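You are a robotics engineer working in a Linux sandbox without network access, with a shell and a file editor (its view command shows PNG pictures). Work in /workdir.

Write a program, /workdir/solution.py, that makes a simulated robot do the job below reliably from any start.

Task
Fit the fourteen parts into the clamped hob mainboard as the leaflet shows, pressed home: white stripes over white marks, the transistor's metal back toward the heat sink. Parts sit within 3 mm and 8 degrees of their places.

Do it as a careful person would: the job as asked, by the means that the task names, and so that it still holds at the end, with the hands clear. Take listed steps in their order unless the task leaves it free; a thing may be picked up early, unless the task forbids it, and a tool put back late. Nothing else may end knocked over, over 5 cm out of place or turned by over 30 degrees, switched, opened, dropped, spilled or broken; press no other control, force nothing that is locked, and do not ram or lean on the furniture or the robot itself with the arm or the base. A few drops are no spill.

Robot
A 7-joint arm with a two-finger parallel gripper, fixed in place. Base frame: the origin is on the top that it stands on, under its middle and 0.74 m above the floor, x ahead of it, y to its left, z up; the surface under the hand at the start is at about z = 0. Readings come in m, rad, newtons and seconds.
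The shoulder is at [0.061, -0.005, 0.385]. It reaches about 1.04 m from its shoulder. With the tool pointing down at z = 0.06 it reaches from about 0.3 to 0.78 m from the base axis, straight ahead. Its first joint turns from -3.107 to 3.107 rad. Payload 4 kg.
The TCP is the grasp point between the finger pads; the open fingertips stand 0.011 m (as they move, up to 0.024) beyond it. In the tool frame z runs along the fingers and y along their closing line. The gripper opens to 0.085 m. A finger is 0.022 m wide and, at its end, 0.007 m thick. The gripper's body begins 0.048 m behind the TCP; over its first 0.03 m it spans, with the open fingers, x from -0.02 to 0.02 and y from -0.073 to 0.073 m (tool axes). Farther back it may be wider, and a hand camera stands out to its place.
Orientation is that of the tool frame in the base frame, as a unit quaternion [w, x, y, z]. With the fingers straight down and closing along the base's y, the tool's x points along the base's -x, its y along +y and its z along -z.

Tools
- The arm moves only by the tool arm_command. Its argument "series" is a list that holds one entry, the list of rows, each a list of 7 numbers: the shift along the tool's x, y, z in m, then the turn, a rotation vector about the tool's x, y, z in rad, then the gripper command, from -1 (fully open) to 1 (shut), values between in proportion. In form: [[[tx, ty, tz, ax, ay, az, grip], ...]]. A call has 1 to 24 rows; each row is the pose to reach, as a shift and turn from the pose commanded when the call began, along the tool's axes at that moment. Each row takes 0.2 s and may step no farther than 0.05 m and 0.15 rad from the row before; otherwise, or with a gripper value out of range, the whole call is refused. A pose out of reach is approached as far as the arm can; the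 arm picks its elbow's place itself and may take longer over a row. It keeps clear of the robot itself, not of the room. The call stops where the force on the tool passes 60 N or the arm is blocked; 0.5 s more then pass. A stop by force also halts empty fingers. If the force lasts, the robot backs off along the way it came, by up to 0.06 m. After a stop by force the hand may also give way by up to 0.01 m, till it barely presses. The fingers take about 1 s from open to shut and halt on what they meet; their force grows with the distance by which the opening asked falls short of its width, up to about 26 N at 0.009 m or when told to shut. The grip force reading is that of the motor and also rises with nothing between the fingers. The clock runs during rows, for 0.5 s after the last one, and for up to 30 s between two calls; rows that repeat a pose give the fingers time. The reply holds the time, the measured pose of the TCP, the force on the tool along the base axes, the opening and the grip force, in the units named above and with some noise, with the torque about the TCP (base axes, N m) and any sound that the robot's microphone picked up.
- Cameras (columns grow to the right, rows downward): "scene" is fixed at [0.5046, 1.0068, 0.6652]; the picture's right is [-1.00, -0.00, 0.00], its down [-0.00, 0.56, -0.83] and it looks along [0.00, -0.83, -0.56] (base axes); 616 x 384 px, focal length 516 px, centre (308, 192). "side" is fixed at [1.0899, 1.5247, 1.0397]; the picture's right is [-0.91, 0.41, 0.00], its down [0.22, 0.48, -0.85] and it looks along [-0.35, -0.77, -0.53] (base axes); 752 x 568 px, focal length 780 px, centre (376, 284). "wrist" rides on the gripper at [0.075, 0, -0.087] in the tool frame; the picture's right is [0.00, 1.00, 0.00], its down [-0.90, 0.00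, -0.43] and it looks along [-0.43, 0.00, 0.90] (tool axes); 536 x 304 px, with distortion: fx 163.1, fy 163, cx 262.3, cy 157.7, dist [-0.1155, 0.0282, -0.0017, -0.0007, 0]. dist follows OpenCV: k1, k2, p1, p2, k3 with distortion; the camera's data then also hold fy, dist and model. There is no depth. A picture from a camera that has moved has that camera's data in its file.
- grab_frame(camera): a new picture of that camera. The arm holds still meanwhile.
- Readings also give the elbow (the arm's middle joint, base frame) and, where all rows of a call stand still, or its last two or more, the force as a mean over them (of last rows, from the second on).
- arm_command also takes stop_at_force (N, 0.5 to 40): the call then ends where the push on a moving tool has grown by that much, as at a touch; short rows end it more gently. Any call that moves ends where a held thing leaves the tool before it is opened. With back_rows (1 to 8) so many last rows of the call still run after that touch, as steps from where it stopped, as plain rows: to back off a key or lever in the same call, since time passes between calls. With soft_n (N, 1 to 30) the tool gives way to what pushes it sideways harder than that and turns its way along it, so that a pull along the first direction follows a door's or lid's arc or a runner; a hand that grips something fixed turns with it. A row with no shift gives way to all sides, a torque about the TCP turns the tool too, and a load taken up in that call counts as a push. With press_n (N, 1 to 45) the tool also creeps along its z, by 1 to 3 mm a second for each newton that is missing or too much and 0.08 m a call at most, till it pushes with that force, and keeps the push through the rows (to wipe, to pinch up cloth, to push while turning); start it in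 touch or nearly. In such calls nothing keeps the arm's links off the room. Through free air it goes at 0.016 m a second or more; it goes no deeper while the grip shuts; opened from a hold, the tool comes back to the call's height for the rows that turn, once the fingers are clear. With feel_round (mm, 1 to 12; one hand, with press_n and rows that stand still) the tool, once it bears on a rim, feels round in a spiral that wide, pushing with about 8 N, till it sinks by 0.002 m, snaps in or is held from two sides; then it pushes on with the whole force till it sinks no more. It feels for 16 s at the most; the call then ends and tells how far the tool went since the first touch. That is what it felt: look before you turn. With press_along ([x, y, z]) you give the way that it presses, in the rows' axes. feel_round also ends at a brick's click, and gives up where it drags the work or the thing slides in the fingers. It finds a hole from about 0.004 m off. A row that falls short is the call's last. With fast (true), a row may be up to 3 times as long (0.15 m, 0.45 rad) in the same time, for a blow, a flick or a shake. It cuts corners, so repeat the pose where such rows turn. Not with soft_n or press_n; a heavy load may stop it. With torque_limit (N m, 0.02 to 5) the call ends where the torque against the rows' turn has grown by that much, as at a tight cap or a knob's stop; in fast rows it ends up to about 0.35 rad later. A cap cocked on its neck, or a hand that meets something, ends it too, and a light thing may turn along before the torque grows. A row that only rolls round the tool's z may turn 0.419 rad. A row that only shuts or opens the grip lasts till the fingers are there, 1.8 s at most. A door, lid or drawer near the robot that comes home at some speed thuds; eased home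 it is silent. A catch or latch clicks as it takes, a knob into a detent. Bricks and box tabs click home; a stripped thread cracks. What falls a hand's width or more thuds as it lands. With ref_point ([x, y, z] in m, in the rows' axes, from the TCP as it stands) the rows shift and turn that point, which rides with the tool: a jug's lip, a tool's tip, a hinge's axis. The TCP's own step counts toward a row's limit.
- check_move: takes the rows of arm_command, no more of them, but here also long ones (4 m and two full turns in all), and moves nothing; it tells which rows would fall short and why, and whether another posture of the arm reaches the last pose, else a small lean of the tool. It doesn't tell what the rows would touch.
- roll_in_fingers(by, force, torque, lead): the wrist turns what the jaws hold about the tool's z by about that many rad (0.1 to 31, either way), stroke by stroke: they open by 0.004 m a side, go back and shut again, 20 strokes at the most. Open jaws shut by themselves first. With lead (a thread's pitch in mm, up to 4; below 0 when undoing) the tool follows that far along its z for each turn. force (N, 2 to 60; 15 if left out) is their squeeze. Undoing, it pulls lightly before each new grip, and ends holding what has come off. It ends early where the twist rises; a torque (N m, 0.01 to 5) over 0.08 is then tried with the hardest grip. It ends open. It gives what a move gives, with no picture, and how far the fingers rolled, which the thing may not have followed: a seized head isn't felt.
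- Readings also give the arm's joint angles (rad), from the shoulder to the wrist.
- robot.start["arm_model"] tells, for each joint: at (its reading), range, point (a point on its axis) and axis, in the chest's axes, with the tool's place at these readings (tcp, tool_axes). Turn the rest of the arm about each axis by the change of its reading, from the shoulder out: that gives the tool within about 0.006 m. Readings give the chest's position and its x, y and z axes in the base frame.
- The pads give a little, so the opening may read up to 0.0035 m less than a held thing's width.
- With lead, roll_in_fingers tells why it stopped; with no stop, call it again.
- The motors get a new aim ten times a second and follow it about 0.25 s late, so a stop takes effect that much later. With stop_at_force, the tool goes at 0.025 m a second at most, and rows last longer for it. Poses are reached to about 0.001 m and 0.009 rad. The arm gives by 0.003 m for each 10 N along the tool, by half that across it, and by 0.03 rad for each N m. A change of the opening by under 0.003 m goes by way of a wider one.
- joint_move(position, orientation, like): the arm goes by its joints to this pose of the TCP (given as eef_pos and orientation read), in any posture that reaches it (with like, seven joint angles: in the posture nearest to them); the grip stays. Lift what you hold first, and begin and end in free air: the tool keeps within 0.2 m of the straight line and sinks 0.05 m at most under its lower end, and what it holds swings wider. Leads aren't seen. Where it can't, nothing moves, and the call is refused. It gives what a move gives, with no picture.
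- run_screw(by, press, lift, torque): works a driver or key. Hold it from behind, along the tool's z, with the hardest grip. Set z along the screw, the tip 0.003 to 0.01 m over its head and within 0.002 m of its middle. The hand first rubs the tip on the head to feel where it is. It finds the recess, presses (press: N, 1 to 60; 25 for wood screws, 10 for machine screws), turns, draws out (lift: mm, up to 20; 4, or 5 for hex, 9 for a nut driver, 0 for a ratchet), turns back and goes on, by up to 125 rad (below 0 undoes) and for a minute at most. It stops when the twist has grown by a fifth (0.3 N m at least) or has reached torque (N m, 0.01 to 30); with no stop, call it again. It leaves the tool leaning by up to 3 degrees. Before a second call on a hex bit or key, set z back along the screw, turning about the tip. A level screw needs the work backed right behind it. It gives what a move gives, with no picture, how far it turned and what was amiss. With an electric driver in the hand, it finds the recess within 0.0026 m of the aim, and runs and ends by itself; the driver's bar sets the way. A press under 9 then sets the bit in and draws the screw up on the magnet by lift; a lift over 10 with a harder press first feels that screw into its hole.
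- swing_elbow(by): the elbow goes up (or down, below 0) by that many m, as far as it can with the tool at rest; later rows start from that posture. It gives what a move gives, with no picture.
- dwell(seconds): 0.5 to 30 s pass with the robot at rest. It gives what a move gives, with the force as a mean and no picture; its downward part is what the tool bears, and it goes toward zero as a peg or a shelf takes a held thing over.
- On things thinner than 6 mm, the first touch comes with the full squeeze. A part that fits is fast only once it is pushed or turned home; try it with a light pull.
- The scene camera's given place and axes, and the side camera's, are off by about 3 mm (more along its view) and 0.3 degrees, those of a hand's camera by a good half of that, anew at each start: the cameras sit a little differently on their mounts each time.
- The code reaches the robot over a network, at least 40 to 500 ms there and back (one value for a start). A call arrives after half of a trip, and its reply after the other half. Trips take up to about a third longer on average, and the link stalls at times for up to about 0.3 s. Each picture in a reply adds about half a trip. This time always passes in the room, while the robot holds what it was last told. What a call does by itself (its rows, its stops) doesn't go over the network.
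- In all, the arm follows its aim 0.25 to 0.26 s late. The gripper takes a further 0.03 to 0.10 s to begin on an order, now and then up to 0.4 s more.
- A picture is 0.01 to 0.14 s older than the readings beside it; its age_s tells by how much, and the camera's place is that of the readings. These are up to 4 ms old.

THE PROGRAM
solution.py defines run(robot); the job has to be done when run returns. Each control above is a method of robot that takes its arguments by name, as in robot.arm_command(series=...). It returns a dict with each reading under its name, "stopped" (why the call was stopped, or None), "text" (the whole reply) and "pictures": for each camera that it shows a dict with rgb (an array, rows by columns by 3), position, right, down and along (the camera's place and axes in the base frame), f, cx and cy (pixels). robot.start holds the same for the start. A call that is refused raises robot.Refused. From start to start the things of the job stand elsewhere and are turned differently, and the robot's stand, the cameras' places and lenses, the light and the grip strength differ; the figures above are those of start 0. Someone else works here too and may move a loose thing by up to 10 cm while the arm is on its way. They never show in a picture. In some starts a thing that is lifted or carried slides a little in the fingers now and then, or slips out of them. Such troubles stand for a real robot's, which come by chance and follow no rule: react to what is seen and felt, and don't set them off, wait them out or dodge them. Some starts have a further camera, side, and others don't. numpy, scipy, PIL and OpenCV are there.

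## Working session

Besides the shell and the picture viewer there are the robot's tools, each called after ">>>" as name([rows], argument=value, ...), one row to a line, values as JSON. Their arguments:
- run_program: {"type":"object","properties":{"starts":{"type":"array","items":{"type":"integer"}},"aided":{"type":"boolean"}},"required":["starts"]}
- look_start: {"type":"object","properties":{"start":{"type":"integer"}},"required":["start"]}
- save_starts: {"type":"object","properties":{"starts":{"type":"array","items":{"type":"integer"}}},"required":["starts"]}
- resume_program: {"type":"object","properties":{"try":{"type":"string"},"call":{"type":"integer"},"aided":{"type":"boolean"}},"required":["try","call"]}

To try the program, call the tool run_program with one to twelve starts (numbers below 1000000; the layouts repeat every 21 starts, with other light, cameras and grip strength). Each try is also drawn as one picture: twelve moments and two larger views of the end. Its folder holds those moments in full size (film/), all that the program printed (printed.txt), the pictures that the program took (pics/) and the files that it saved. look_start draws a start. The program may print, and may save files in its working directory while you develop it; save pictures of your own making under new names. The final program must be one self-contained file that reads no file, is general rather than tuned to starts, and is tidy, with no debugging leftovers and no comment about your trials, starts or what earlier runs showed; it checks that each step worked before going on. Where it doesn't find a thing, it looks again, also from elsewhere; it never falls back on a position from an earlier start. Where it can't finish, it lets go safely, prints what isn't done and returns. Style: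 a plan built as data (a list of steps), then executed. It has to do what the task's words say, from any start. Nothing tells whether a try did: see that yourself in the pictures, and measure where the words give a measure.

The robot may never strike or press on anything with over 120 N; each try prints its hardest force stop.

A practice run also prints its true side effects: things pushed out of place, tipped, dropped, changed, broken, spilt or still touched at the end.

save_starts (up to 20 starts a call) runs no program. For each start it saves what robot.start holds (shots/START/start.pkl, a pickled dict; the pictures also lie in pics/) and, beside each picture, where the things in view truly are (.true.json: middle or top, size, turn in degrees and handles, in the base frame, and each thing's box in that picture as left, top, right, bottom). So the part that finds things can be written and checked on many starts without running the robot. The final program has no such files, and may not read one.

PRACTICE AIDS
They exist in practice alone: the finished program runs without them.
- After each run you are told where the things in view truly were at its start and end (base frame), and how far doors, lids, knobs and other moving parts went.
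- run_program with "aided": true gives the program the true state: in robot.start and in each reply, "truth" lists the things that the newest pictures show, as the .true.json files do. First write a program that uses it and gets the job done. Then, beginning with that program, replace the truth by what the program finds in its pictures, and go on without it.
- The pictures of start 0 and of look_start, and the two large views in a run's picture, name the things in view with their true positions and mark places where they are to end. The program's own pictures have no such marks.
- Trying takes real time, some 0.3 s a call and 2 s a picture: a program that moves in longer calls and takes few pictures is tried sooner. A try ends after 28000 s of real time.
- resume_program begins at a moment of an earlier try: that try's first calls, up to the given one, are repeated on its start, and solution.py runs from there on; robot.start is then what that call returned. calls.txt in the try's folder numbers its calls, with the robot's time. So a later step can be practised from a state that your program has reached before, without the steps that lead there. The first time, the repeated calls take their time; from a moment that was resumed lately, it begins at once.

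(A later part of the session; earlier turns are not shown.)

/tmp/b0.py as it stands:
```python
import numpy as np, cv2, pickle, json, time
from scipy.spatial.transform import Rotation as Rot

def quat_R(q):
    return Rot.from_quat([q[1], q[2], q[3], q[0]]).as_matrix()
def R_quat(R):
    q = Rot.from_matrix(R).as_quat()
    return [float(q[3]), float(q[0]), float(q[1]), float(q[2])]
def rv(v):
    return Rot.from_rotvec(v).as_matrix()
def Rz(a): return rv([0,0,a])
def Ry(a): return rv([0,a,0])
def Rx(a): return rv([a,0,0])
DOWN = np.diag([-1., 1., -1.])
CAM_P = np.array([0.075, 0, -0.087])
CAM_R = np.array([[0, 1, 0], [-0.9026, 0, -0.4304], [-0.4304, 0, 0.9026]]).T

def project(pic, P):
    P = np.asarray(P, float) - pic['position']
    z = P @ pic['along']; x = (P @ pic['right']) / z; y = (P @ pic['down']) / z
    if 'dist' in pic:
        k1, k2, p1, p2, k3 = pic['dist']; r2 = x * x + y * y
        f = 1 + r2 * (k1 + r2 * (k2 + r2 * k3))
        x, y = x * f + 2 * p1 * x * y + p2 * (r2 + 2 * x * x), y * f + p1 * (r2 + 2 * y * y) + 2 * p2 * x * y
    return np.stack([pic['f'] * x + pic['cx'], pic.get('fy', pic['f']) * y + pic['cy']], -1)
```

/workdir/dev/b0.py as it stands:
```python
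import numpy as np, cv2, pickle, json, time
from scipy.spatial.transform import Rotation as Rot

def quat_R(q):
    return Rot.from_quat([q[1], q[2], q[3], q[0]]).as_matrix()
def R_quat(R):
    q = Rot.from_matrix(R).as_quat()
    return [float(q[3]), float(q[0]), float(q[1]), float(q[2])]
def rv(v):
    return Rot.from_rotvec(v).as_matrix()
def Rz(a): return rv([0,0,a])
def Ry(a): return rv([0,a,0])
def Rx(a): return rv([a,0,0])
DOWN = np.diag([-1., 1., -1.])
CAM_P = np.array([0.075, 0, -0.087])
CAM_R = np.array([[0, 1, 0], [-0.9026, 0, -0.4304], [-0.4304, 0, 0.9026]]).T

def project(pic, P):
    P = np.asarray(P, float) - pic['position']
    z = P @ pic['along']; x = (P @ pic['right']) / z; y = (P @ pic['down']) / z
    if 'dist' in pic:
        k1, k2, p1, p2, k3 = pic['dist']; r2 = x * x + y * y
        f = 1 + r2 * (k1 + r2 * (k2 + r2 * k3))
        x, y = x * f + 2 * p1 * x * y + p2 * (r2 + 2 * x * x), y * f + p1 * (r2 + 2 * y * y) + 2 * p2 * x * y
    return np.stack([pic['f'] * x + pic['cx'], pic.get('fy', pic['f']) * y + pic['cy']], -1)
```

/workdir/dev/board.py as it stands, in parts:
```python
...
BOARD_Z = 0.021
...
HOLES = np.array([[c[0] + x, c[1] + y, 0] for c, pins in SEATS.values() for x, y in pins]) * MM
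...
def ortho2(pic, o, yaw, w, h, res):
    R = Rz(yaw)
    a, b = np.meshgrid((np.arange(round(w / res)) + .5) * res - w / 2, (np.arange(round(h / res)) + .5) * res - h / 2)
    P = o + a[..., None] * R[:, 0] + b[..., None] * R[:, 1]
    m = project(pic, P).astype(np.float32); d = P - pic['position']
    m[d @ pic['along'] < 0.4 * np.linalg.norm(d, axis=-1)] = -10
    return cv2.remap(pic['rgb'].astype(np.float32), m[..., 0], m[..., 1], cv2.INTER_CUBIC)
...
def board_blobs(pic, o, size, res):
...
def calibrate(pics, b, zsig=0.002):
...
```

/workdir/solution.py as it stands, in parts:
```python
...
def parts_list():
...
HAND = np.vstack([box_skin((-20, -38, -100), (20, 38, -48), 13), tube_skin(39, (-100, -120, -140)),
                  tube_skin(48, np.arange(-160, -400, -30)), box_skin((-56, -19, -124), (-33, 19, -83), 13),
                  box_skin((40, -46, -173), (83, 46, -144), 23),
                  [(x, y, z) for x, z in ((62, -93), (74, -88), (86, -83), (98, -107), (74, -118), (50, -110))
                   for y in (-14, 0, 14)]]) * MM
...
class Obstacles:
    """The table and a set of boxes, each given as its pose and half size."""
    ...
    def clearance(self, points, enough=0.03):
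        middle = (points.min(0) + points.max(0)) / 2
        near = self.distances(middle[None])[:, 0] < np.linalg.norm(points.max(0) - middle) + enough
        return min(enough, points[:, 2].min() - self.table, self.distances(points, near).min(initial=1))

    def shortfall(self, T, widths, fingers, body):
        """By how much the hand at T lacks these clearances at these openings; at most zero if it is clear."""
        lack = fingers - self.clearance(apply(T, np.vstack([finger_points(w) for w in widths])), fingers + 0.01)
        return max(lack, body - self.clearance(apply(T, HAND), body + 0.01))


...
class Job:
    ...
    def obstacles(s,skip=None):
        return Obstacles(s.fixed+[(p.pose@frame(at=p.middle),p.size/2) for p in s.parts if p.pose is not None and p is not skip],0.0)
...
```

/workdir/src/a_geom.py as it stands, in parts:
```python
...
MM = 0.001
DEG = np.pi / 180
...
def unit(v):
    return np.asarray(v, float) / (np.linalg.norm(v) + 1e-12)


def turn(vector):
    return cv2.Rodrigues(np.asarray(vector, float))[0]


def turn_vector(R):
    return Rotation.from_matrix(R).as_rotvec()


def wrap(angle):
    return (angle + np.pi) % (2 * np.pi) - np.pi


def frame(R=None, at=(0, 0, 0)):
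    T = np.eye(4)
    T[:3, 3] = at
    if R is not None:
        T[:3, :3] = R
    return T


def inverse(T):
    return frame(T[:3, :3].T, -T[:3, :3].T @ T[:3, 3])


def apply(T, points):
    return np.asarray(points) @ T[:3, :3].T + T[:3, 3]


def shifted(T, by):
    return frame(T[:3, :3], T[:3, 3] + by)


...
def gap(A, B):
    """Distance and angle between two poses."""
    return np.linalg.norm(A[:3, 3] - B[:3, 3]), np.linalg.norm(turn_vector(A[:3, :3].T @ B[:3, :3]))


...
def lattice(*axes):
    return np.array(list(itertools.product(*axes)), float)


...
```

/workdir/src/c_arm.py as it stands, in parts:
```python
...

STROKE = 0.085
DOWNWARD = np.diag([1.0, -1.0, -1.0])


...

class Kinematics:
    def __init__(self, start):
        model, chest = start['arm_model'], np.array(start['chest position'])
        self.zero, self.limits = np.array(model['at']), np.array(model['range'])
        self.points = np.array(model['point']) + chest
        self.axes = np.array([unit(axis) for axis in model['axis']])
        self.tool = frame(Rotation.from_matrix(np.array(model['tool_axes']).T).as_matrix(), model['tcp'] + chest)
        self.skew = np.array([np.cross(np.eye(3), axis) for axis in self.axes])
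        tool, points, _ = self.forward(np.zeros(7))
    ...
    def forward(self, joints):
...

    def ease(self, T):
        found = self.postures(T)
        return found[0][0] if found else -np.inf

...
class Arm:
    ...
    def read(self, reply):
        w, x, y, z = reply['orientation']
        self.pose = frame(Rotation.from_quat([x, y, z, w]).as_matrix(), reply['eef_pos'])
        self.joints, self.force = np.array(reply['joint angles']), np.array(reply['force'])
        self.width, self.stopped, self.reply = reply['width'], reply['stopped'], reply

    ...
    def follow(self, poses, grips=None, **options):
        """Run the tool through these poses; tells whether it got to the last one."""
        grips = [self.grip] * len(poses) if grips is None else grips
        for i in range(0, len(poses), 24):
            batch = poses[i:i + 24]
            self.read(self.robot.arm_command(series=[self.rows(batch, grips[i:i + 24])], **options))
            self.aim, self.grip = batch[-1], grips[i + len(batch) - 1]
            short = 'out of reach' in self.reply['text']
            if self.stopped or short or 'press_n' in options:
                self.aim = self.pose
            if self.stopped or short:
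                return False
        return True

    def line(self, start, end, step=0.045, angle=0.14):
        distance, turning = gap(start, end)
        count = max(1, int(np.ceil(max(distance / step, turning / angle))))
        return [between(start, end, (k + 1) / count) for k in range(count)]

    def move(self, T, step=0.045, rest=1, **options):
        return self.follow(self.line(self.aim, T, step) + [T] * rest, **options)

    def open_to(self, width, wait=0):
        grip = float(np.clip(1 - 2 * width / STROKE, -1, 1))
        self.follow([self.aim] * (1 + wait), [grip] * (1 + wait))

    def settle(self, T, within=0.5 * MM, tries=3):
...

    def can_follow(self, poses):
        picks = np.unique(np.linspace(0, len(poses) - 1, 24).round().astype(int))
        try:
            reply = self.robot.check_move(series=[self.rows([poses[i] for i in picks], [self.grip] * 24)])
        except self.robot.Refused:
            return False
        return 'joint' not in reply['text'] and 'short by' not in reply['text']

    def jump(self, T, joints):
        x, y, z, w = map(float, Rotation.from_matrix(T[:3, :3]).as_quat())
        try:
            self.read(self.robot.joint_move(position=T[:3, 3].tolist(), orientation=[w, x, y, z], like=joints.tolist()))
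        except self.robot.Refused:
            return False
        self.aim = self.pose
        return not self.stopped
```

View /workdir/v/a.png

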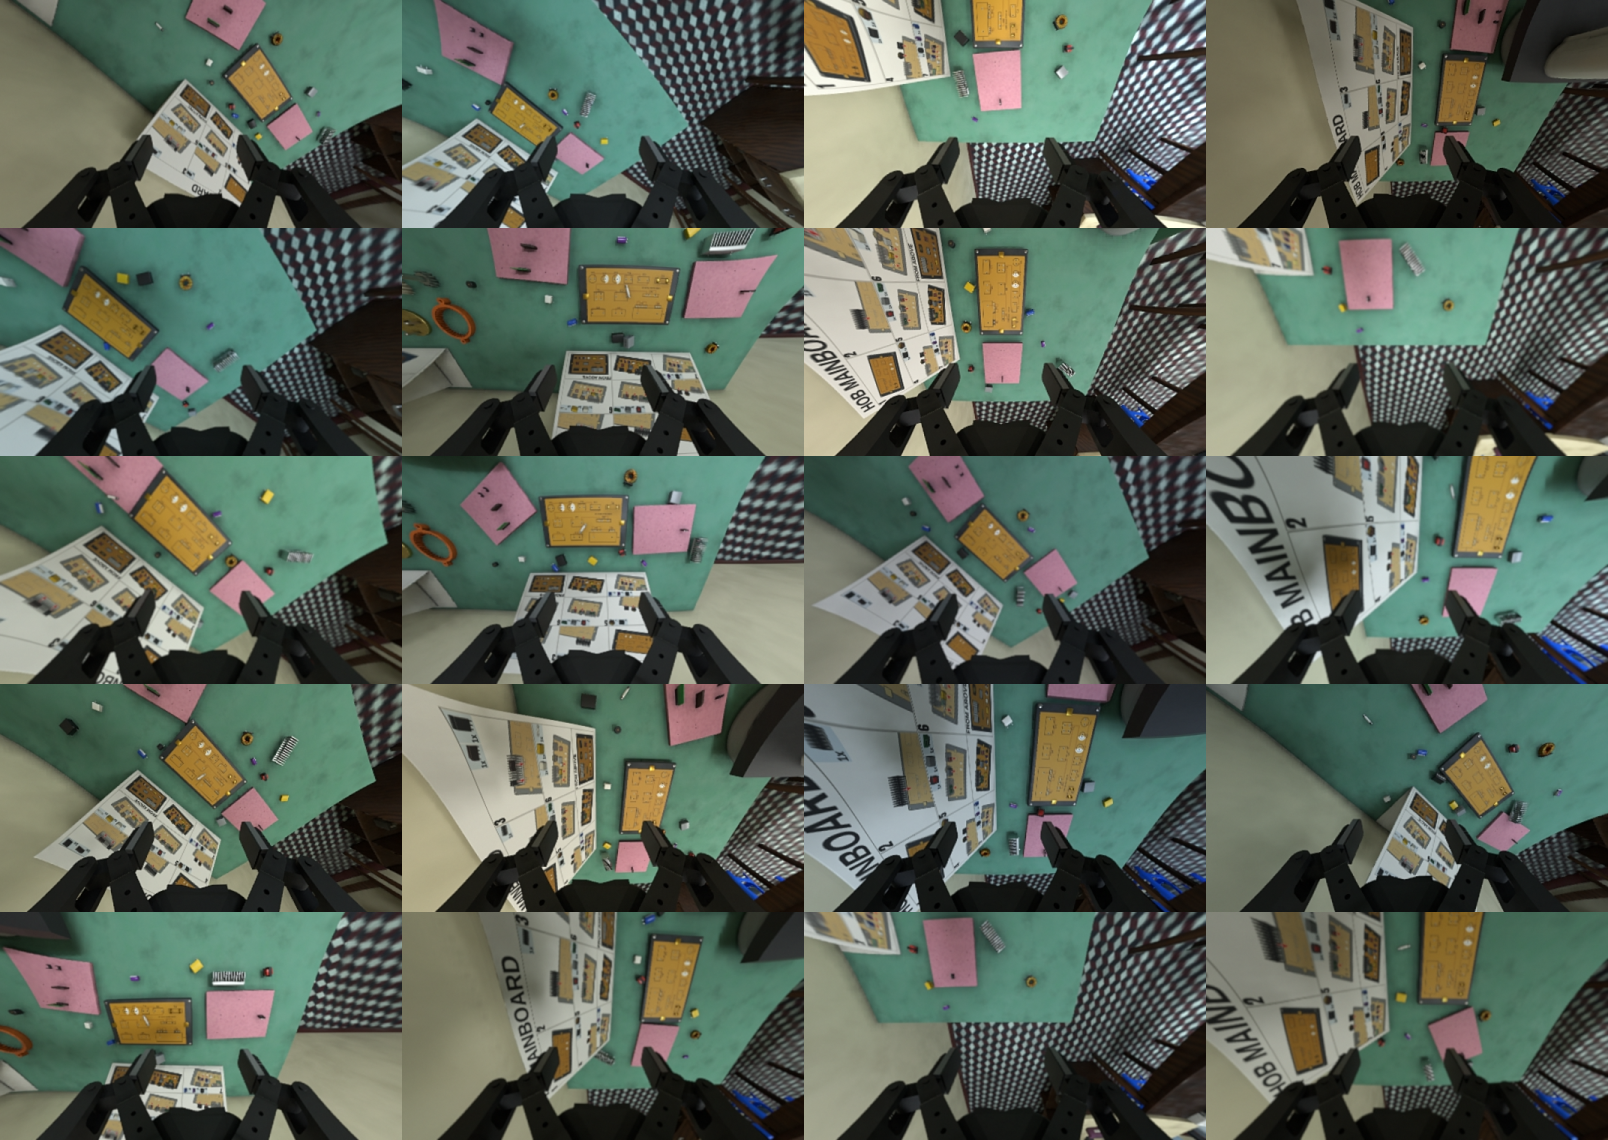

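```bash
cd /workdir; cat > dev/t.py <<'EOF'
exec(open('dev/b0.py').read()); exec(open('dev/board.py').read())
np.set_printoptions(precision=4,suppress=True,linewidth=160)
L=pickle.load(open('runs/007_start18/log.pkl','rb'))
pic=L[0]['pic']; c=board_blobs(pic,np.array([0.28,-0.28,BOARD_Z]),0.5,0.001); print(c)
b=np.array([0.28,-0.282,0.0205,np.pi])
ims=[np.clip(ortho2(d['pic'],b[:3],b[3],0.26,0.16,0.0004),0,255).astype(np.uint8)[::-1].copy() for d in L[:6]]
for im in ims:
    for h in HOLES: cv2.circle(im,(int((h[0]+0.13)/0.0004),int((0.08-h[1])/0.0004)),1,(255,0,0),-1)
cv2.imwrite('v/a.png',np.vstack([np.hstack(ims[:3]),np.hstack(ims[3:])])[:,:,::-1])
print(calibrate([d['pic'] for d in L[1:5]],b))
for s in (0,4,12,18):
    L=pickle.load(open(f'runs/007_start{s}/log.pkl','rb')); last={}
    for d in L:
        for t in d['truth']:
            n=t['name']
            if 'pink' in n: continue
            if n in last and np.linalg.norm(np.subtract(t['centre'],last[n][0]))>0.01 and d['tag'].split()[0] not in n: print(s,n,last[n],'->',t['centre'],d['time'],d['tag'])
            last[n]=(t['centre'],d['time'],d['tag'])
EOF
python dev/t.py | cut -c1-200
```

```text
[(0.010916866938804254, array([ 0.2795, -0.282 ,  0.021 ,  0.    ])), (0.2610148516266966, array([ 0.141 , -0.4795,  0.021 , -0.    ]))]
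   view 12 [-0.1872 -0.0157] [0.234  0.2408]
   view 19 [ 0.0636 -0.0203] [0.324  0.1404]
   view 13 [-0.1118  0.0557] [0.1541 0.0742]
   view 14 [0.1329 0.0612] [0.279  0.2065]
(array([ 0.2798, -0.2816,  0.025 ,  3.1444]), array([-0.001 ,  0.0115, -0.0036,  0.0616,  0.0044,  0.0012]))
```

View /workdir/v/a.png

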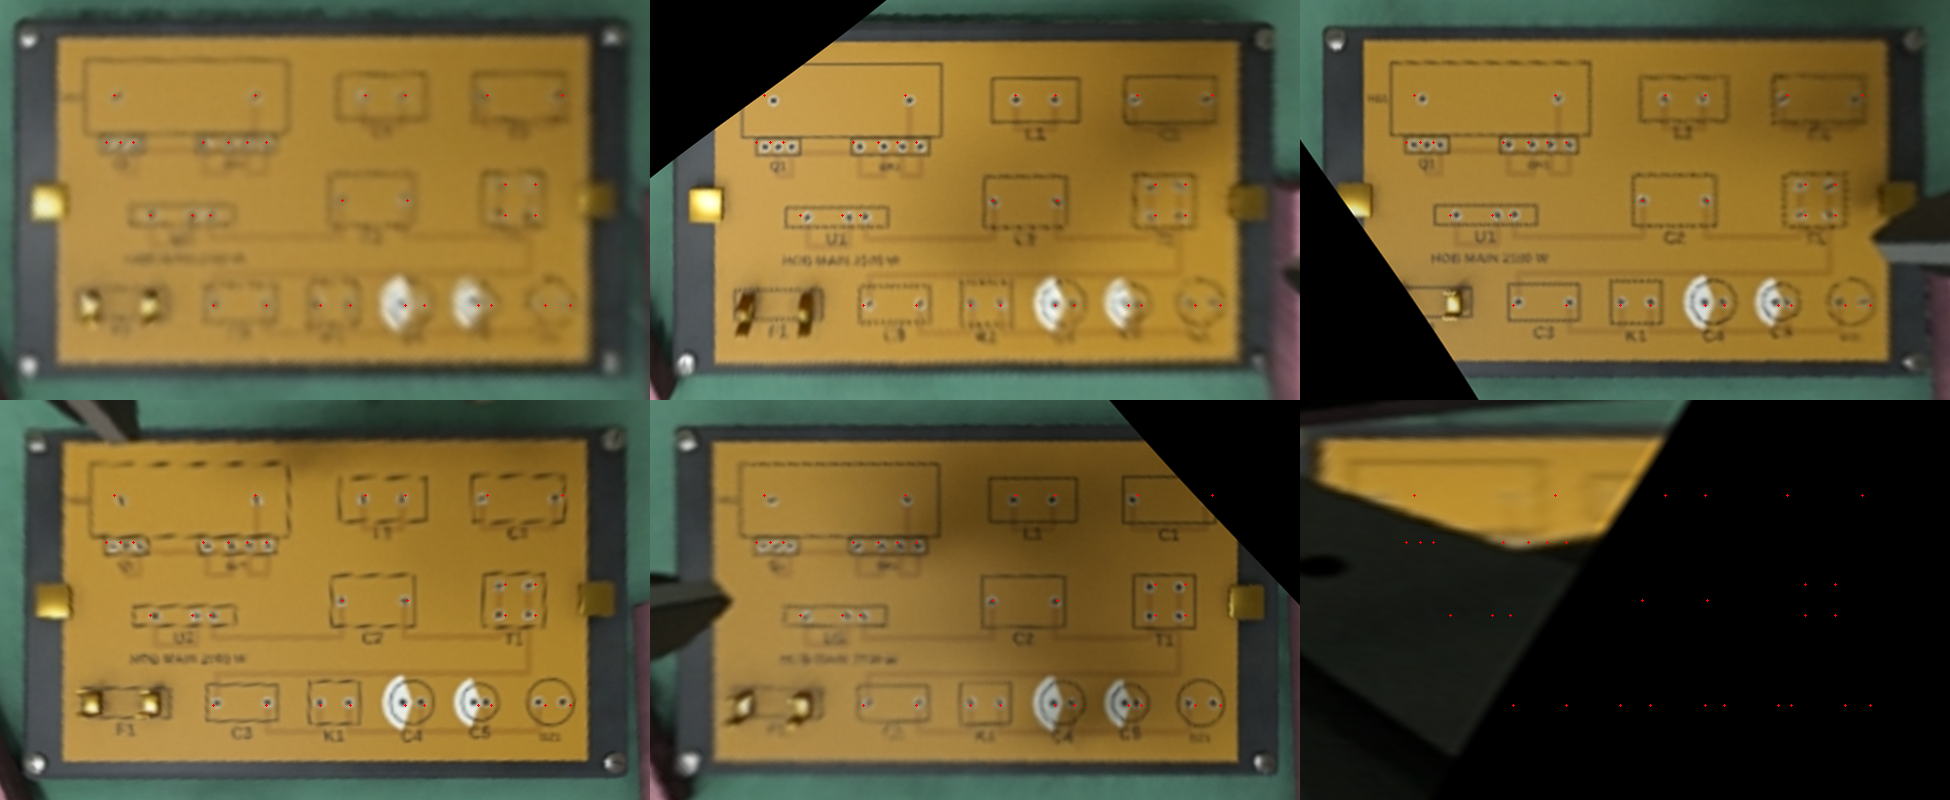

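```bash
cd /workdir/src && cat > e_board.py <<'EOF'

# ---------------------------------------------------------------- pictures and the board

BOARD_SIZE = np.array([216, 133]) * MM
BOARD_TOP = 20.5 * MM


class Picture:
    def __init__(self, data, tool=None, width=None):
        self.rgb, self.tool, self.width = data['rgb'].astype(np.float32), tool, width
        axes = Rotation.from_matrix(np.stack([data['right'], data['down'], data['along']], 1)).as_matrix()
        self.given = self.pose = frame(axes, data['position'])
        self.focal = np.array([data['f'], data.get('fy', data['f'])])
        self.centre = np.array([data['cx'], data['cy']])
        self.distortion = data.get('dist', np.zeros(5))

    def mounted(self, mount):
        """Correct the camera's given place by a shift and a turn in its own axes."""
        self.pose = self.given @ frame(turn(mount[3:]), mount[:3])
        return self

    def project(self, points):
        local = apply(inverse(self.pose), points)
        ahead = local[..., 2] > 0.35 * np.linalg.norm(local, axis=-1)
        x, y = (local[..., i] / np.where(ahead, local[..., 2], np.inf) for i in (0, 1))
        k1, k2, p1, p2, k3 = self.distortion
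        r2 = x * x + y * y
        gain = 1 + r2 * (k1 + r2 * (k2 + r2 * k3))
        bent = np.stack([x * gain + 2 * p1 * x * y + p2 * (r2 + 2 * x * x),
                         y * gain + p1 * (r2 + 2 * y * y) + 2 * p2 * x * y], -1)
        return np.where(ahead[..., None], bent * self.focal + self.centre, -100)

    def sample(self, points, image=None):
        """The picture's values at a grid of points in the room; not a number where it doesn't show them."""
        pixels = self.project(points).astype(np.float32)
        values = cv2.remap(self.rgb if image is None else image, pixels, None, cv2.INTER_CUBIC)
        values[((pixels < 2) | (pixels > np.array(self.rgb.shape[1::-1]) - 3)).any(-1)] = np.nan
        return values


class Sheet:
    """A grid of cells on the x-y plane of a frame, centred on its origin."""

    def __init__(self, pose, size, cell):
        self.pose, self.cell = pose, cell
        self.count = np.round(np.array(size) / cell).astype(int)
        self.points = self.place(np.stack(np.meshgrid(*map(np.arange, self.count)), -1))

    def local(self, cells):
        return (np.asarray(cells) - (self.count - 1) / 2) * self.cell

    def place(self, cells):
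        return self.local(cells) @ self.pose[:3, :2].T + self.pose[:3, 3]

    def cells(self, local):
        return np.asarray(local)[..., :2] / self.cell + (self.count - 1) / 2

    def rectangles(self, mask, size):
        """Patches of the mask as (misfit to this size, pose), the best first."""
        k = int(0.012 / self.cell) | 1
        mask = cv2.morphologyEx(mask.astype(np.uint8), cv2.MORPH_CLOSE, np.ones((k, k)))
        mask = cv2.morphologyEx(mask, cv2.MORPH_OPEN, np.ones((2 * k + 1, 2 * k + 1)))
        found = []
        for outline in cv2.findContours(mask, cv2.RETR_EXTERNAL, cv2.CHAIN_APPROX_NONE)[0]:
            middle, sides, angle = cv2.minAreaRect(outline)
            area = cv2.contourArea(outline) * self.cell ** 2
            misfit = np.abs(np.sort(sides)[::-1] * self.cell - size).sum() + 0.1 * abs(area / np.prod(size) - 1)
            yaw = (angle + 90 * (sides[0] < sides[1])) * DEG
            found.append((misfit, frame(self.pose[:3, :3] @ turn(yaw * Z), self.place(middle))))
        return sorted(found, key=lambda item: item[0])


def boards_in(picture, around, span, cell):
    """Orange patches of about the board's size, as (misfit, pose), turned so that the white marks are in front."""
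    sheet = Sheet(frame(at=(*around[:2], BOARD_TOP)), (span, span), cell)
    red, green, blue = np.moveaxis(picture.sample(sheet.points), -1, 0)
    found = []
    for misfit, pose in sheet.rectangles((red > green) & (green > 1.4 * blue) & (red > 35), BOARD_SIZE):
        blue = picture.sample(Sheet(pose, (0.216, 0.132), MM).points)[..., 2]
        backwards = blue[14:34, 130:172].mean() < blue[::-1, ::-1][14:34, 130:172].mean()
        found.append((misfit, pose @ frame(turn(np.pi * backwards * Z))))
    return found


def holes_in(picture, board, holes, loose):
    """The numbers and pixels of the board's holes that this picture shows."""
    sheet = Sheet(board, (0.24, 0.13), 0.25 * MM)
    red = np.nan_to_num(picture.sample(sheet.points)[..., 0])
    usable = cv2.blur((red > 0.3 * np.percentile(red, 80)).astype(np.float32), (33, 33)) > 0.9
    level = np.log(np.maximum(red, 5))
    spots = (cv2.GaussianBlur(level, (0, 0), 1.6) - cv2.GaussianBlur(level, (0, 0), 4.8)) * usable
    reach, best = 32 if loose else 6, (np.inf, None)
    for scale, yaw in lattice(np.linspace(0.95, 1.05, 13), np.linspace(-0.03, 0.03, 9)) if loose else [(1, 0)]:
        cells = sheet.cells(scale * holes @ turn(yaw * Z).T).round().astype(int)
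        votes = sum(spots[y - reach:y + reach + 1, x - reach:x + reach + 1] for x, y in cells)
        if votes.min() < best[0]:
            best = votes.min(), cells + np.unravel_index(votes.argmin(), votes.shape)[::-1] - reach
    numbers, pixels = [], []
    offsets = np.stack(np.meshgrid(np.arange(-5, 6), np.arange(-5, 6)), -1)
    for number, (x, y) in enumerate(best[1]):
        window = spots[y - 5:y + 6, x - 5:x + 6]
        dx, dy = offsets.reshape(-1, 2)[window.argmin()]
        x, y = x + dx, y + dy
        if max(abs(dx), abs(dy)) < 5 and window.min() < -0.025 and usable[y - 8:y + 9, x - 8:x + 9].all():
            weight = np.maximum(window.min() / 2 - spots[y - 5:y + 6, x - 5:x + 6], 0)
            numbers.append(number)
            pixels.append(picture.project(sheet.place((x, y) + np.tensordot(weight, offsets, 2) / weight.sum())))
    return np.array(numbers, int), np.reshape(pixels, (-1, 2))


def calibrate(pictures, board, holes):
    """The board's pose, the hand camera's mounting error, and the share of the holes that agree with them."""
    def unpack(values):
        return frame(turn(values[3] * Z), values[:3]), values[4:]

    def residuals(values):
        pose, mount = unpack(values)
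        misses = [(picture.mounted(mount).project(apply(pose, holes[numbers])) - pixels).ravel()
                  for picture, (numbers, pixels) in zip(pictures, seen)]
        return np.concatenate([mount / [0.01, 0.01, 0.02, 0.015, 0.015, 0.015], [(values[2] - BOARD_TOP) / 0.003], *misses])

    values = np.r_[board[:3, 3], np.arctan2(board[1, 0], board[0, 0]), np.zeros(6)]
    for loose in (True, True, False):
        board, mount = unpack(values)
        seen = [holes_in(picture.mounted(mount), board, holes, loose) for picture in pictures]
        values = least_squares(residuals, values, loss='soft_l1', f_scale=0.3, x_scale='jac').x
    misses = np.linalg.norm(residuals(values)[7:].reshape(-1, 2), axis=1)
    return *unpack(values), (misses < 0.7).sum() / (len(holes) * len(pictures))

EOF
python - <<'EOF'
import re
s=open('c_arm.py').read()
s=s.replace('''    def ease(self, T):''','''    def track(self, joints, poses):
        """The posture in which the least joint motion through these poses ends, or None if it meets a limit."""
        for T in poses:
            for _ in range(6):
                tool, points, axes = self.forward(joints)
                miss = np.r_[T[:3, 3] - tool[:3, 3], 0.3 * cv2.Rodrigues(T[:3, :3] @ tool[:3, :3].T)[0].ravel()]
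                if np.linalg.norm(miss) < 2 * MM:
                    break
                jacobian = np.vstack([np.cross(axes, tool[:3, 3] - points).T, 0.3 * axes.T])
                step = jacobian.T @ np.linalg.solve(jacobian @ jacobian.T + 1e-4 * np.eye(6), miss)
                joints = joints + step * min(1, 0.25 / np.abs(step).max())
            if self.margin(joints) < 0.04 or np.linalg.norm(miss) > 5 * MM or points[3, 2] < 0.36:
                return None
        return joints

    def ease(self, T):''')
a=s.index('    def can_follow'); b=s.index('    def jump')
s=s[:a]+s[b:]
s=s.replace("range(0, len(poses), 24)","range(0, len(poses), 22)").replace("i + 24","i + 22").replace("angle=0.14","angle=0.13")
s+='''    def lift_elbow(self):
        self.read(self.robot.swing_elbow(by=0.25))

'''
s=s.replace("return not self.stopped\n\n    def lift","return not self.stopped\n\n    def lift")
open('c_arm.py','w').write(s)
EOF
cat > g_travel.py <<'EOF'

# ---------------------------------------------------------------- travelling and looking

def route(arm, goal, joints, obstacles, points):
    """Tool poses from the arm's aim up, across and down to the goal, turning as the joints would on the way there."""
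    kinematics = arm.kinematics
    start, end = kinematics.bearing(arm.aim), kinematics.bearing(goal)

    def attitude(share):
        T = kinematics.forward(arm.joints + share * (joints - arm.joints))[0]
        return turn(-kinematics.bearing(T)[0] * Z) @ T[:3, :3]

    first, last = (turn_vector(attitude(share).T @ turn(-bearing[0] * Z) @ T[:3, :3])
                   for share, bearing, T in ((0, start, arm.aim), (1, end, goal)))
    length = max(gap(arm.aim, goal)[0], 0.2 * np.abs(joints - arm.joints).max())
    shares, path = np.linspace(0, 1, 3 + int(length / 0.015)), []
    for share in shares:
        bearing = start + share * (end - start)
        T = kinematics.pose(bearing)
        T[:3, :3] = turn(bearing[0] * Z) @ attitude(share) @ turn(first + share * (last - first))
        margin = min(0.03, 0.009 + 0.4 * length * min(share, 1 - share))
        while T[2, 3] < 0.5 and (lack := margin - obstacles.clearance(apply(T, points), 0.04)) > 0:
            T[2, 3] += max(lack, 4 * MM)
        path.append(T)
    heights = np.array([T[2, 3] for T in path])
    for i, T in enumerate(path):
        T[2, 3] = (heights - 0.015 * np.maximum(np.abs(np.arange(len(path)) - i) - 2, 0)).max()
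    poses = [arm.aim]
    if path[0][2, 3] > arm.aim[2, 3] + MM:
        poses += arm.line(arm.aim, path[0], 0.02) + [path[0]]
    for T, ahead in zip(path[1:], path[2:] + [None]):
        if ahead is None or len(arm.line(poses[-1], ahead, 0.04)) > 1:
            poses += arm.line(poses[-1], T, 0.04)
    if path[-1][2, 3] > goal[2, 3] + MM:
        poses += [path[-1]] * 2 + arm.line(path[-1], goal, 0.015)
    return poses[1:] + [goal] * 2


def travel(arm, goal, obstacles, opening=None, load=()):
    """Take the tool to the goal clear of the obstacles, setting the opening on the way; tells whether it is there."""
    kinematics = arm.kinematics
    openings = [arm.width] + [opening] * (opening is not None)
    points = np.vstack([HAND, *map(finger_points, openings), np.reshape(load, (-1, 3))])
    grip = arm.grip if opening is None else grip_for(opening)
    for remedy in ('none', 'elbow', 'joints', 'joints'):
        postures = kinematics.postures(goal)
        if not postures:
            return False
        if remedy != 'none':
            arm.move(shifted(arm.aim, Z * max(0, 0.12 - arm.aim[2, 3])))
            arm.lift_elbow()
        if remedy == 'joints':
            arm.move(shifted(arm.aim, Z * max(0, 0.3 - arm.aim[2, 3])))
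            bearing = kinematics.bearing(goal)
            above = kinematics.pose([bearing[0], 0.48, 0.3, 0, 0, np.clip(postures[0][1][6], -2, 2)])
            arm.jump(above, kinematics.postures(above)[0][1])
        best = None
        for _, joints in sorted(postures, key=lambda item: np.linalg.norm(item[1] - arm.joints) - 6 * item[0])[:5]:
            poses = route(arm, goal, joints, obstacles, points)
            reached = kinematics.track(arm.joints, poses)
            if reached is not None and abs(reached[4]) < 2.3 and kinematics.margin(reached) > 0.1:
                best = poses
                break
        debug('travel', remedy, best and len(best), arm.joints.round(2), joints.round(2), best and reached.round(2))
        if best is None:
            continue
        early = next((i for i in range(1, len(best)) if np.array_equal(best[i], best[i - 1])), 0)
        early = early if np.allclose(best[early][:2], arm.aim[:2], atol=1e-4) and early < len(best) - 2 else 0
        arrived = arm.follow(best, [arm.grip] * early + [grip] * (len(best) - early))
        debug('   ->', arrived, arm.joints.round(2), np.round(gap(arm.pose, goal), 4), arm.stopped)
        if arrived:
            arm.rest()
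            return True
        if arm.stopped:
            return False
    return False


def viewpoint(arm, camera, target, direction, radius, distances, obstacles):
    """A tool pose from which the hand camera sees this ball from about that direction, as close as may be."""
    options = []
    ways = [unit(turn(swerve * Z) @ direction + steeper * Z)
            for swerve in (0, 0.5, -0.5) for steeper in (0, 0.6, 2)]
    if direction[2] > 0.95:
        ways = [direction] + [unit(Z + lean * turn(angle * Z) @ X) for angle in np.arange(8) * np.pi / 4 for lean in (0.3, 0.7)]
    for yaw, pitch in lattice(np.arange(16) * np.pi / 8, np.array([-15, 0, 18, 34]) * DEG):
        R = turn(yaw * Z) @ turn(pitch * Y) @ DOWNWARD
        effort = 0.12 * gap(frame(R), arm.aim)[1]
        for way in ways:
            x, y, z = -way @ R @ camera[:3, :3]
            for distance in distances:
                extent = radius / distance
                if z > 0.5 and abs(x / z) < min(0.8, 1.6 - extent) and extent - 1.0 < y / z < 0.06 - extent:
                    cost = np.log(distance) + 1.2 * np.arccos(min(way @ direction, 1)) + effort + 0.2 * abs(x / z)
                    options.append((cost, R, target + distance * way))
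    sight, fingers = np.linspace(0.25, 1, 12)[:, None], np.array([arm.width, LOOK_OPENING])
    for _, R, eye in sorted(options, key=lambda option: option[0]):
        T = frame(R, eye - R @ camera[:3, 3])
        if arm.kinematics.ease(T) > 0.15 and obstacles.shortfall(T, fingers[1:], 0.011, 0.016) <= 0 \
                and obstacles.clearance(target + sight * (eye - target) + 0.004 * Z) > -0.002:
            return T
    return None

EOF
python - <<'EOF'
s=open('c_arm.py').read()
s=s.replace('''class Kinematics:''','''def grip_for(opening):
    return float(np.clip(1 - 2 * opening / STROKE, -1, 1))


class Kinematics:''').replace("STROKE = 0.085\n","STROKE = 0.085\nLOOK_OPENING = 0.02\n")
s=s.replace('''        grip = float(np.clip(1 - 2 * width / STROKE, -1, 1))
        self.follow([self.aim] * (1 + wait), [grip] * (1 + wait))
''','''        self.follow([self.aim] * (1 + wait), [grip_for(width)] * (1 + wait))

    def rest(self):
        """Wait until the tool has caught up with its aim."""
        for _ in range(3):
            before = self.pose
            if gap(before, self.aim)[0] < 1.8 * MM:
                return
            self.follow([self.aim])
            if gap(before, self.pose)[0] < 0.5 * MM:
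                break
        if gap(self.pose, self.aim)[0] > 2.5 * MM:
            self.aim = self.pose
''')
open('c_arm.py','w').write(s)
EOF
cd /workdir; cat > dev/dbg.py <<'EOF'
import pickle, time, sys
np.set_printoptions(precision=4,suppress=True,linewidth=200,legacy='1.25')
LOG=[]
DBG=open('debug.txt','w')
def debug(*a): print(*a,file=DBG,flush=True)
TN={'heat sink':'heat sink','transistor':'power transistor','rectifier':'rectifier module','black capacitor':'black film capacitor','ring choke':'ring choke','transformer':'small transformer','grey capacitor':'grey film capacitor','control card':'control card','relay':'white relay','yellow capacitor':'yellow film capacitor','fuse':'ceramic fuse','buzzer':'buzzer','purple can':'purple can capacitor','blue can':'blue can capacitor'}
EOF
cat > dev/x2.py <<'EOF'
def run(robot):
    arm=Arm(robot); kin=arm.kinematics; parts=parts_list(); T={t['name']:t for t in robot.start['truth']}
    holes=np.vstack([p.pins+[*np.array(p.seat)*MM,0] for p in parts])
    camera=inverse(arm.pose)@Picture(robot.start['pictures']['wrist']).pose
    fixed=[(frame(at=(0.02,0.045,0.05)),np.array([0.11,0.18,0.055])),(frame(at=(0.06,0,0.25)),np.array([0.06,0.06,0.25])),(frame(at=(0,0,0.03)),np.array([0.11,0.11,0.03]))]
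    def look(target,way,radius,dists,boxes,tag):
        ob=Obstacles(boxes,0.0); t=time.time()
        G=viewpoint(arm,camera,np.array(target),unit(way),radius,dists,ob); t=time.time()-t
        if G is None: debug('NO VIEW',tag); return None
        if not travel(arm,G,ob,LOOK_OPENING): debug('NO TRAVEL',tag); return None
        r=robot.grab_frame(camera='wrist'); d=r['pictures']['wrist']
        for x in r['truth']: T[x['name']]=x
        LOG.append(dict(pic=d,tag=tag,truth=r['truth'],tool=arm.pose.copy(),width=arm.width,time=arm.reply['time'],target=np.array(target)))
        debug(arm.reply['time'],'look',tag,round(t,2),round(np.linalg.norm(d['position']-target),3),(d['position']-apply(arm.pose,camera[:3,3]))*1000)
        return Picture(d,arm.pose,arm.width)
    c=sorted([x for cam in ('scene','wrist') for x in boards_in(Picture(robot.start['pictures'][cam]),(0.1,0),1.6,0.003)],key=lambda a:a[0])
    board=c[0][1]; debug([round(x[0],3) for x in c],board)
    arm.move(shifted(arm.aim,Z*max(0,0.34-arm.aim[2,3])))
    pic=look(board[:3,3],Z,0.13,(0.45,),fixed+[(frame(),np.array([2,2,0.28]))][:0],'b0')
    c=boards_in(pic,board[:3,3],0.5,0.0015); board=c[0][1]; debug([round(x[0],3) for x in c],board)
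    leaf=(board@frame(turn(-27*DEG*X),(-0.02,0.25,0.10)),np.array([0.28,0.06,0.2]))
    wall=(board@frame(at=(0,0.45,0.3)),np.array([2,0.08,0.5]))
    low=(frame(at=(0,0,0)),np.array([2,2,0.045]))
    rough=fixed+[leaf,wall,low]
    pics=[]
    for (u,v),way,d in (((0,0),Z,0.22),((-0.05,0),Z-0.3*Y,0.14),((0.05,0),Z+0.4*X,0.14),((0,0),Z-0.4*X+0.3*Y,0.15)):
        pics.append(look(apply(board,(u,v,0.03)),board[:3,:3]@way,0.05,(d-0.03,d,d+0.04),rough,'cal'))
    board,mount,share=calibrate([p for p in pics if p],board,holes); debug('CAL',board[:3,3],mount*1000,share); print('CAL',board[:3,3],mount*1000,share)
    for u,v in [(-0.14,-0.16),(-0.4,-0.16),(-0.4,0.14),(-0.14,0.1),(0.14,0.1),(0.4,0.14),(0.4,-0.12),(0.14,-0.14)]:
        look(apply(board,(u,v,0.03)),Z,0.09,(0.2,0.25,0.32),rough,'survey')
    t=T['leaflet']; R=turn(t['yaw']*DEG*Z)
    fixed+=[(frame(R,np.array(t['centre'])+R@[0,0.03,-0.03])@frame(turn(-27*DEG*X)),np.array([0.215,0.07,0.19])),wall,(board@frame(at=(0,0,-0.02)),np.array([0.127,0.075,0.02]))]
    for n,dx in (('power transistor',0.062),('rectifier module',0.005)):
        t=T[n]; R=turn(t['yaw']*DEG*Z); fixed.append((frame(R,np.r_[t['centre'][:2],0]+R@[dx,0,0]),np.array([0.095,0.073,0.014])))
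    def boxes(): 
        out=[]
        for p in parts:
            t=T.get(TN[p.name])
            if t is None: continue
            sz=np.array(t['size']); h=t['foot_top_z'][1]/2
            out.append((frame(turn(t['yaw']*DEG*Z),(*t['centre'][:2],h)),np.array([sz[0]/2,(sz[1] if t['tilt']<15 else sz[2])/2,h])))
        return out
    todo=[p for p in parts if TN[p.name] in T]
    while todo:
        p=min(todo,key=lambda p:np.linalg.norm(T[TN[p.name]]['centre']-arm.aim[:3,3])); todo.remove(p)
        for k in range(3):
            t=T[TN[p.name]]; side=turn(t['yaw']*DEG*Z)@Y
            look(t['centre'],[Z,side+0.8*Z,-side+0.8*Z][k],np.linalg.norm(t['size'])/2,(0.065,0.08,0.1,0.125,0.16,0.2,0.26),fixed+boxes(),p.name)
    pickle.dump(LOG,open('log.pkl','wb')); pickle.dump((board,mount),open('cal.pkl','wb'))
EOF
cat > build.sh <<'EOF'
#!/bin/bash
cd /workdir; cat src/a_geom.py dev/dbg.py $(ls src/[b-g]_*.py) "$@" > solution.py
EOF
chmod +x build.sh; ./build.sh dev/x2.py
cat > dev/t.py <<'EOF'
exec(open('/workdir/solution.py').read())
parts=parts_list(); holes=np.vstack([p.pins+[*np.array(p.seat)*MM,0] for p in parts])
for s in (0,4,12,18):
    L=pickle.load(open(f'runs/007_start{s}/log.pkl','rb')); P=[Picture(d['pic']) for d in L[:5]]
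    B=pickle.load(open('dev/boards.pkl','rb'))[s]
    b=boards_in(P[0],B[:2],0.5,0.0015)[0][1]; t=time.time()
    b,m,sh=calibrate(P[1:],b,holes); print(b[:3,3],m*1000,sh,time.time()-t)
B=pickle.load(open('dev/boards.pkl','rb'))
for i in range(40):
    s=pickle.load(open(f'shots/{i}/start.pkl','rb'))
    print(i,[[(round(e,3),round(np.linalg.norm(T[:2,3]-B[i%21][:2]),2),round(wrap(np.arctan2(T[1,0],T[0,0])-B[i%21][2]),1)) for e,T in boards_in(Picture(s['pictures'][cam]),(0.1,0),1.6,0.003)[:2]] for cam in ('scene','wrist')])
EOF
python dev/t.py
```

```text
[0.5384 0.069  0.0203] [ 2.5741  2.1744  0.6604  0.8083  0.7601 -1.0858] 0.984375 3.783411979675293
[ 0.2294 -0.2819  0.0209] [ 0.3784 -0.5798  0.692  -3.0537 -4.8191 -1.308 ] 0.984375 3.4937686920166016
[ 0.2802 -0.3322  0.0205] [ 0.4049  1.3998 -1.4199 -0.913  -0.6998  0.0214] 0.9921875 3.1712541580200195
[ 0.2798 -0.2815  0.0219] [-0.845   1.2685 -6.6761 -2.9296  3.7317  0.3032] 0.984375 3.412513494491577
0 [[(0.025, 0.02, 0.0), (0.195, 0.3, -2.3)], [(0.027, 0.03, 0.0), (0.336, 0.41, 0.8)]]
1 [[(0.016, 0.01, 0.0), (0.244, 0.26, 3.1)], [(0.258, 0.09, -1.6), (0.292, 1.1, 1.6)]]
2 [[(0.016, 0.0, 0.0), (0.125, 0.95, -1.6)], []]
3 [[(0.026, 0.0, -0.0), (0.244, 0.42, 0.8)], [(0.018, 0.01, -0.0), (0.222, 0.22, 0.8)]]
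4 [[(0.012, 0.0, 0.0), (0.216, 0.26, -3.1)], [(0.172, 0.49, 0.0), (0.174, 0.06, -1.6)]]
5 [[(0.029, 0.0, -0.0), (0.143, 0.54, -2.2)], [(0.03, 0.0, -3.1), (0.239, 0.48, 0.8)]]
6 [[(0.013, 0.0, 0.0), (0.129, 0.86, -2.9)], [(0.002, 0.01, 0.0), (0.228, 0.44, 0.0)]]
7 [[(0.012, 0.0, 0.0), (0.214, 0.45, 2.9)], [(0.006, 0.0, 0.0), (0.149, 0.49, 3.0)]]
8 [[(0.03, 0.01, 0.0), (0.369, 0.66, -2.4)], [(0.025, 0.0, -0.0), (0.212, 0.21, 0.8)]]
9 [[(0.061, 0.01, -0.0), (0.26, 0.32, 3.0)], [(0.05, 0.0, -0.0), (0.202, 0.51, -0.3)]]
10 [[(0.033, 0.02, 0.0), (0.214, 0.61, 0.3)], [(0.026, 0.01, -0.0), (0.301, 0.38, 0.8)]]
11 [[(0.006, 0.0, 0.0), (0.207, 0.53, 0.0)], [(0.004, 0.01, 0.0), (0.131, 0.55, 0.0)]]
12 [[(0.008, 0.02, 0.0), (0.251, 0.23, 3.1)], [(0.006, 0.01, 0.0), (0.224, 0.43, 0.0)]]
13 [[(0.021, 0.0, -0.0), (0.156, 0.56, -2.2)], [(0.026, 0.0, -0.0), (0.119, 0.5, -0.4)]]
14 [[(0.019, 0.0, -0.0), (0.244, 0.26, 3.1)], [(0.101, 1.15, -3.1), (0.225, 0.07, -1.6)]]
15 [[(0.029, 0.01, 0.0), (0.139, 0.27, 0.8)], []]
16 [[(0.036, 0.01, -0.0), (0.138, 0.58, -0.3)], [(0.024, 0.0, -0.0), (0.082, 0.56, -2.8)]]
17 [[(0.009, 0.0, 0.0), (0.26, 0.24, 3.1)], [(0.012, 0.01, 0.0), (0.222, 0.54, 0.0)]]
18 [[(0.021, 0.02, 0.0), (0.236, 0.49, 0.0)], [(0.009, 0.01, 0.0), (0.345, 0.39, -3.1)]]
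19 [[(0.018, 0.01, 0.0), (0.186, 0.51, -0.2)], [(0.006, 0.01, 0.0), (0.055, 0.59, 0.0)]]
20 [[(0.027, 0.01, -0.0), (0.159, 0.53, 1.1)], [(0.026, 0.0, -0.0), (0.314, 0.25, 0.8)]]
21 [[(0.038, 0.03, 0.0), (0.163, 0.59, 0.8)], [(0.028, 0.02, 0.0), (0.13, 0.65, 0.3)]]
22 [[(0.006, 0.01, 0.0), (0.222, 0.26, 3.1)], [(0.008, 0.01, 0.0), (0.358, 0.5, 0.0)]]
23 [[(0.012, 0.0, 0.0), (0.235, 0.29, -3.1)], [(0.025, 0.01, 0.0), (0.116, 0.42, -0.1)]]
24 [[(0.031, 0.01, -0.0), (0.244, 0.21, -2.4)], [(0.033, 0.0, -0.0), (0.155, 0.47, 0.3)]]
25 [[(0.016, 0.01, 0.0), (0.298, 0.32, -3.1)], []]
26 [[(0.025, 0.01, -0.0), (0.221, 0.44, 2.9)], [(0.033, 0.0, 0.0), (0.267, 0.47, 0.8)]]
27 [[(0.007, 0.0, 0.0), (0.237, 0.26, 3.1)], [(0.01, 0.0, 0.0), (0.191, 0.38, 0.0)]]
28 [[(0.012, 0.0, 0.0), (0.205, 0.48, 0.0)], [(0.008, 0.0, 0.0), (0.297, 0.38, 3.1)]]
29 [[(0.034, 0.01, -0.0), (0.186, 0.49, -2.4)], [(0.123, 0.05, -0.0)]]
30 [[(0.056, 0.0, -0.0), (0.175, 0.47, -2.3)], [(0.046, 0.0, -0.0), (0.13, 0.5, -0.3)]]
31 [[(0.026, 0.01, -0.0), (0.247, 0.23, 0.8)], [(0.027, 0.0, -0.0), (0.323, 0.21, 0.8)]]
32 [[(0.019, 0.01, 0.0), (0.297, 0.56, 3.0)], [(0.006, 0.01, 0.0), (0.272, 0.22, -3.1)]]
33 [[(0.012, 0.01, 0.0), (0.244, 0.42, 0.0)], [(0.003, 0.01, 0.0), (0.314, 0.4, 0.0)]]
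34 [[(0.03, 0.01, -0.0), (0.096, 0.64, -2.3)], [(0.021, 0.01, -0.0), (0.144, 0.3, -2.4)]]
35 [[(0.002, 0.01, 0.0), (0.199, 0.6, 3.0)], [(0.002, 0.0, 0.0), (0.146, 0.44, -0.1)]]
36 [[(0.027, 0.01, 0.0), (0.162, 0.26, -3.1)], []]
37 [[(0.022, 0.0, -0.0), (0.214, 0.46, 2.9)], [(0.026, 0.0, -0.0), (0.342, 0.48, 0.8)]]
38 [[(0.021, 0.01, 0.0), (0.235, 0.28, 3.1)], [(0.003, 0.01, 0.0), (0.101, 0.84, -3.0)]]
39 [[(0.022, 0.01, 0.0), (0.239, 0.43, -3.1)], [(0.033, 0.02, 0.0), (0.04, 0.53, 0.0)]]
```

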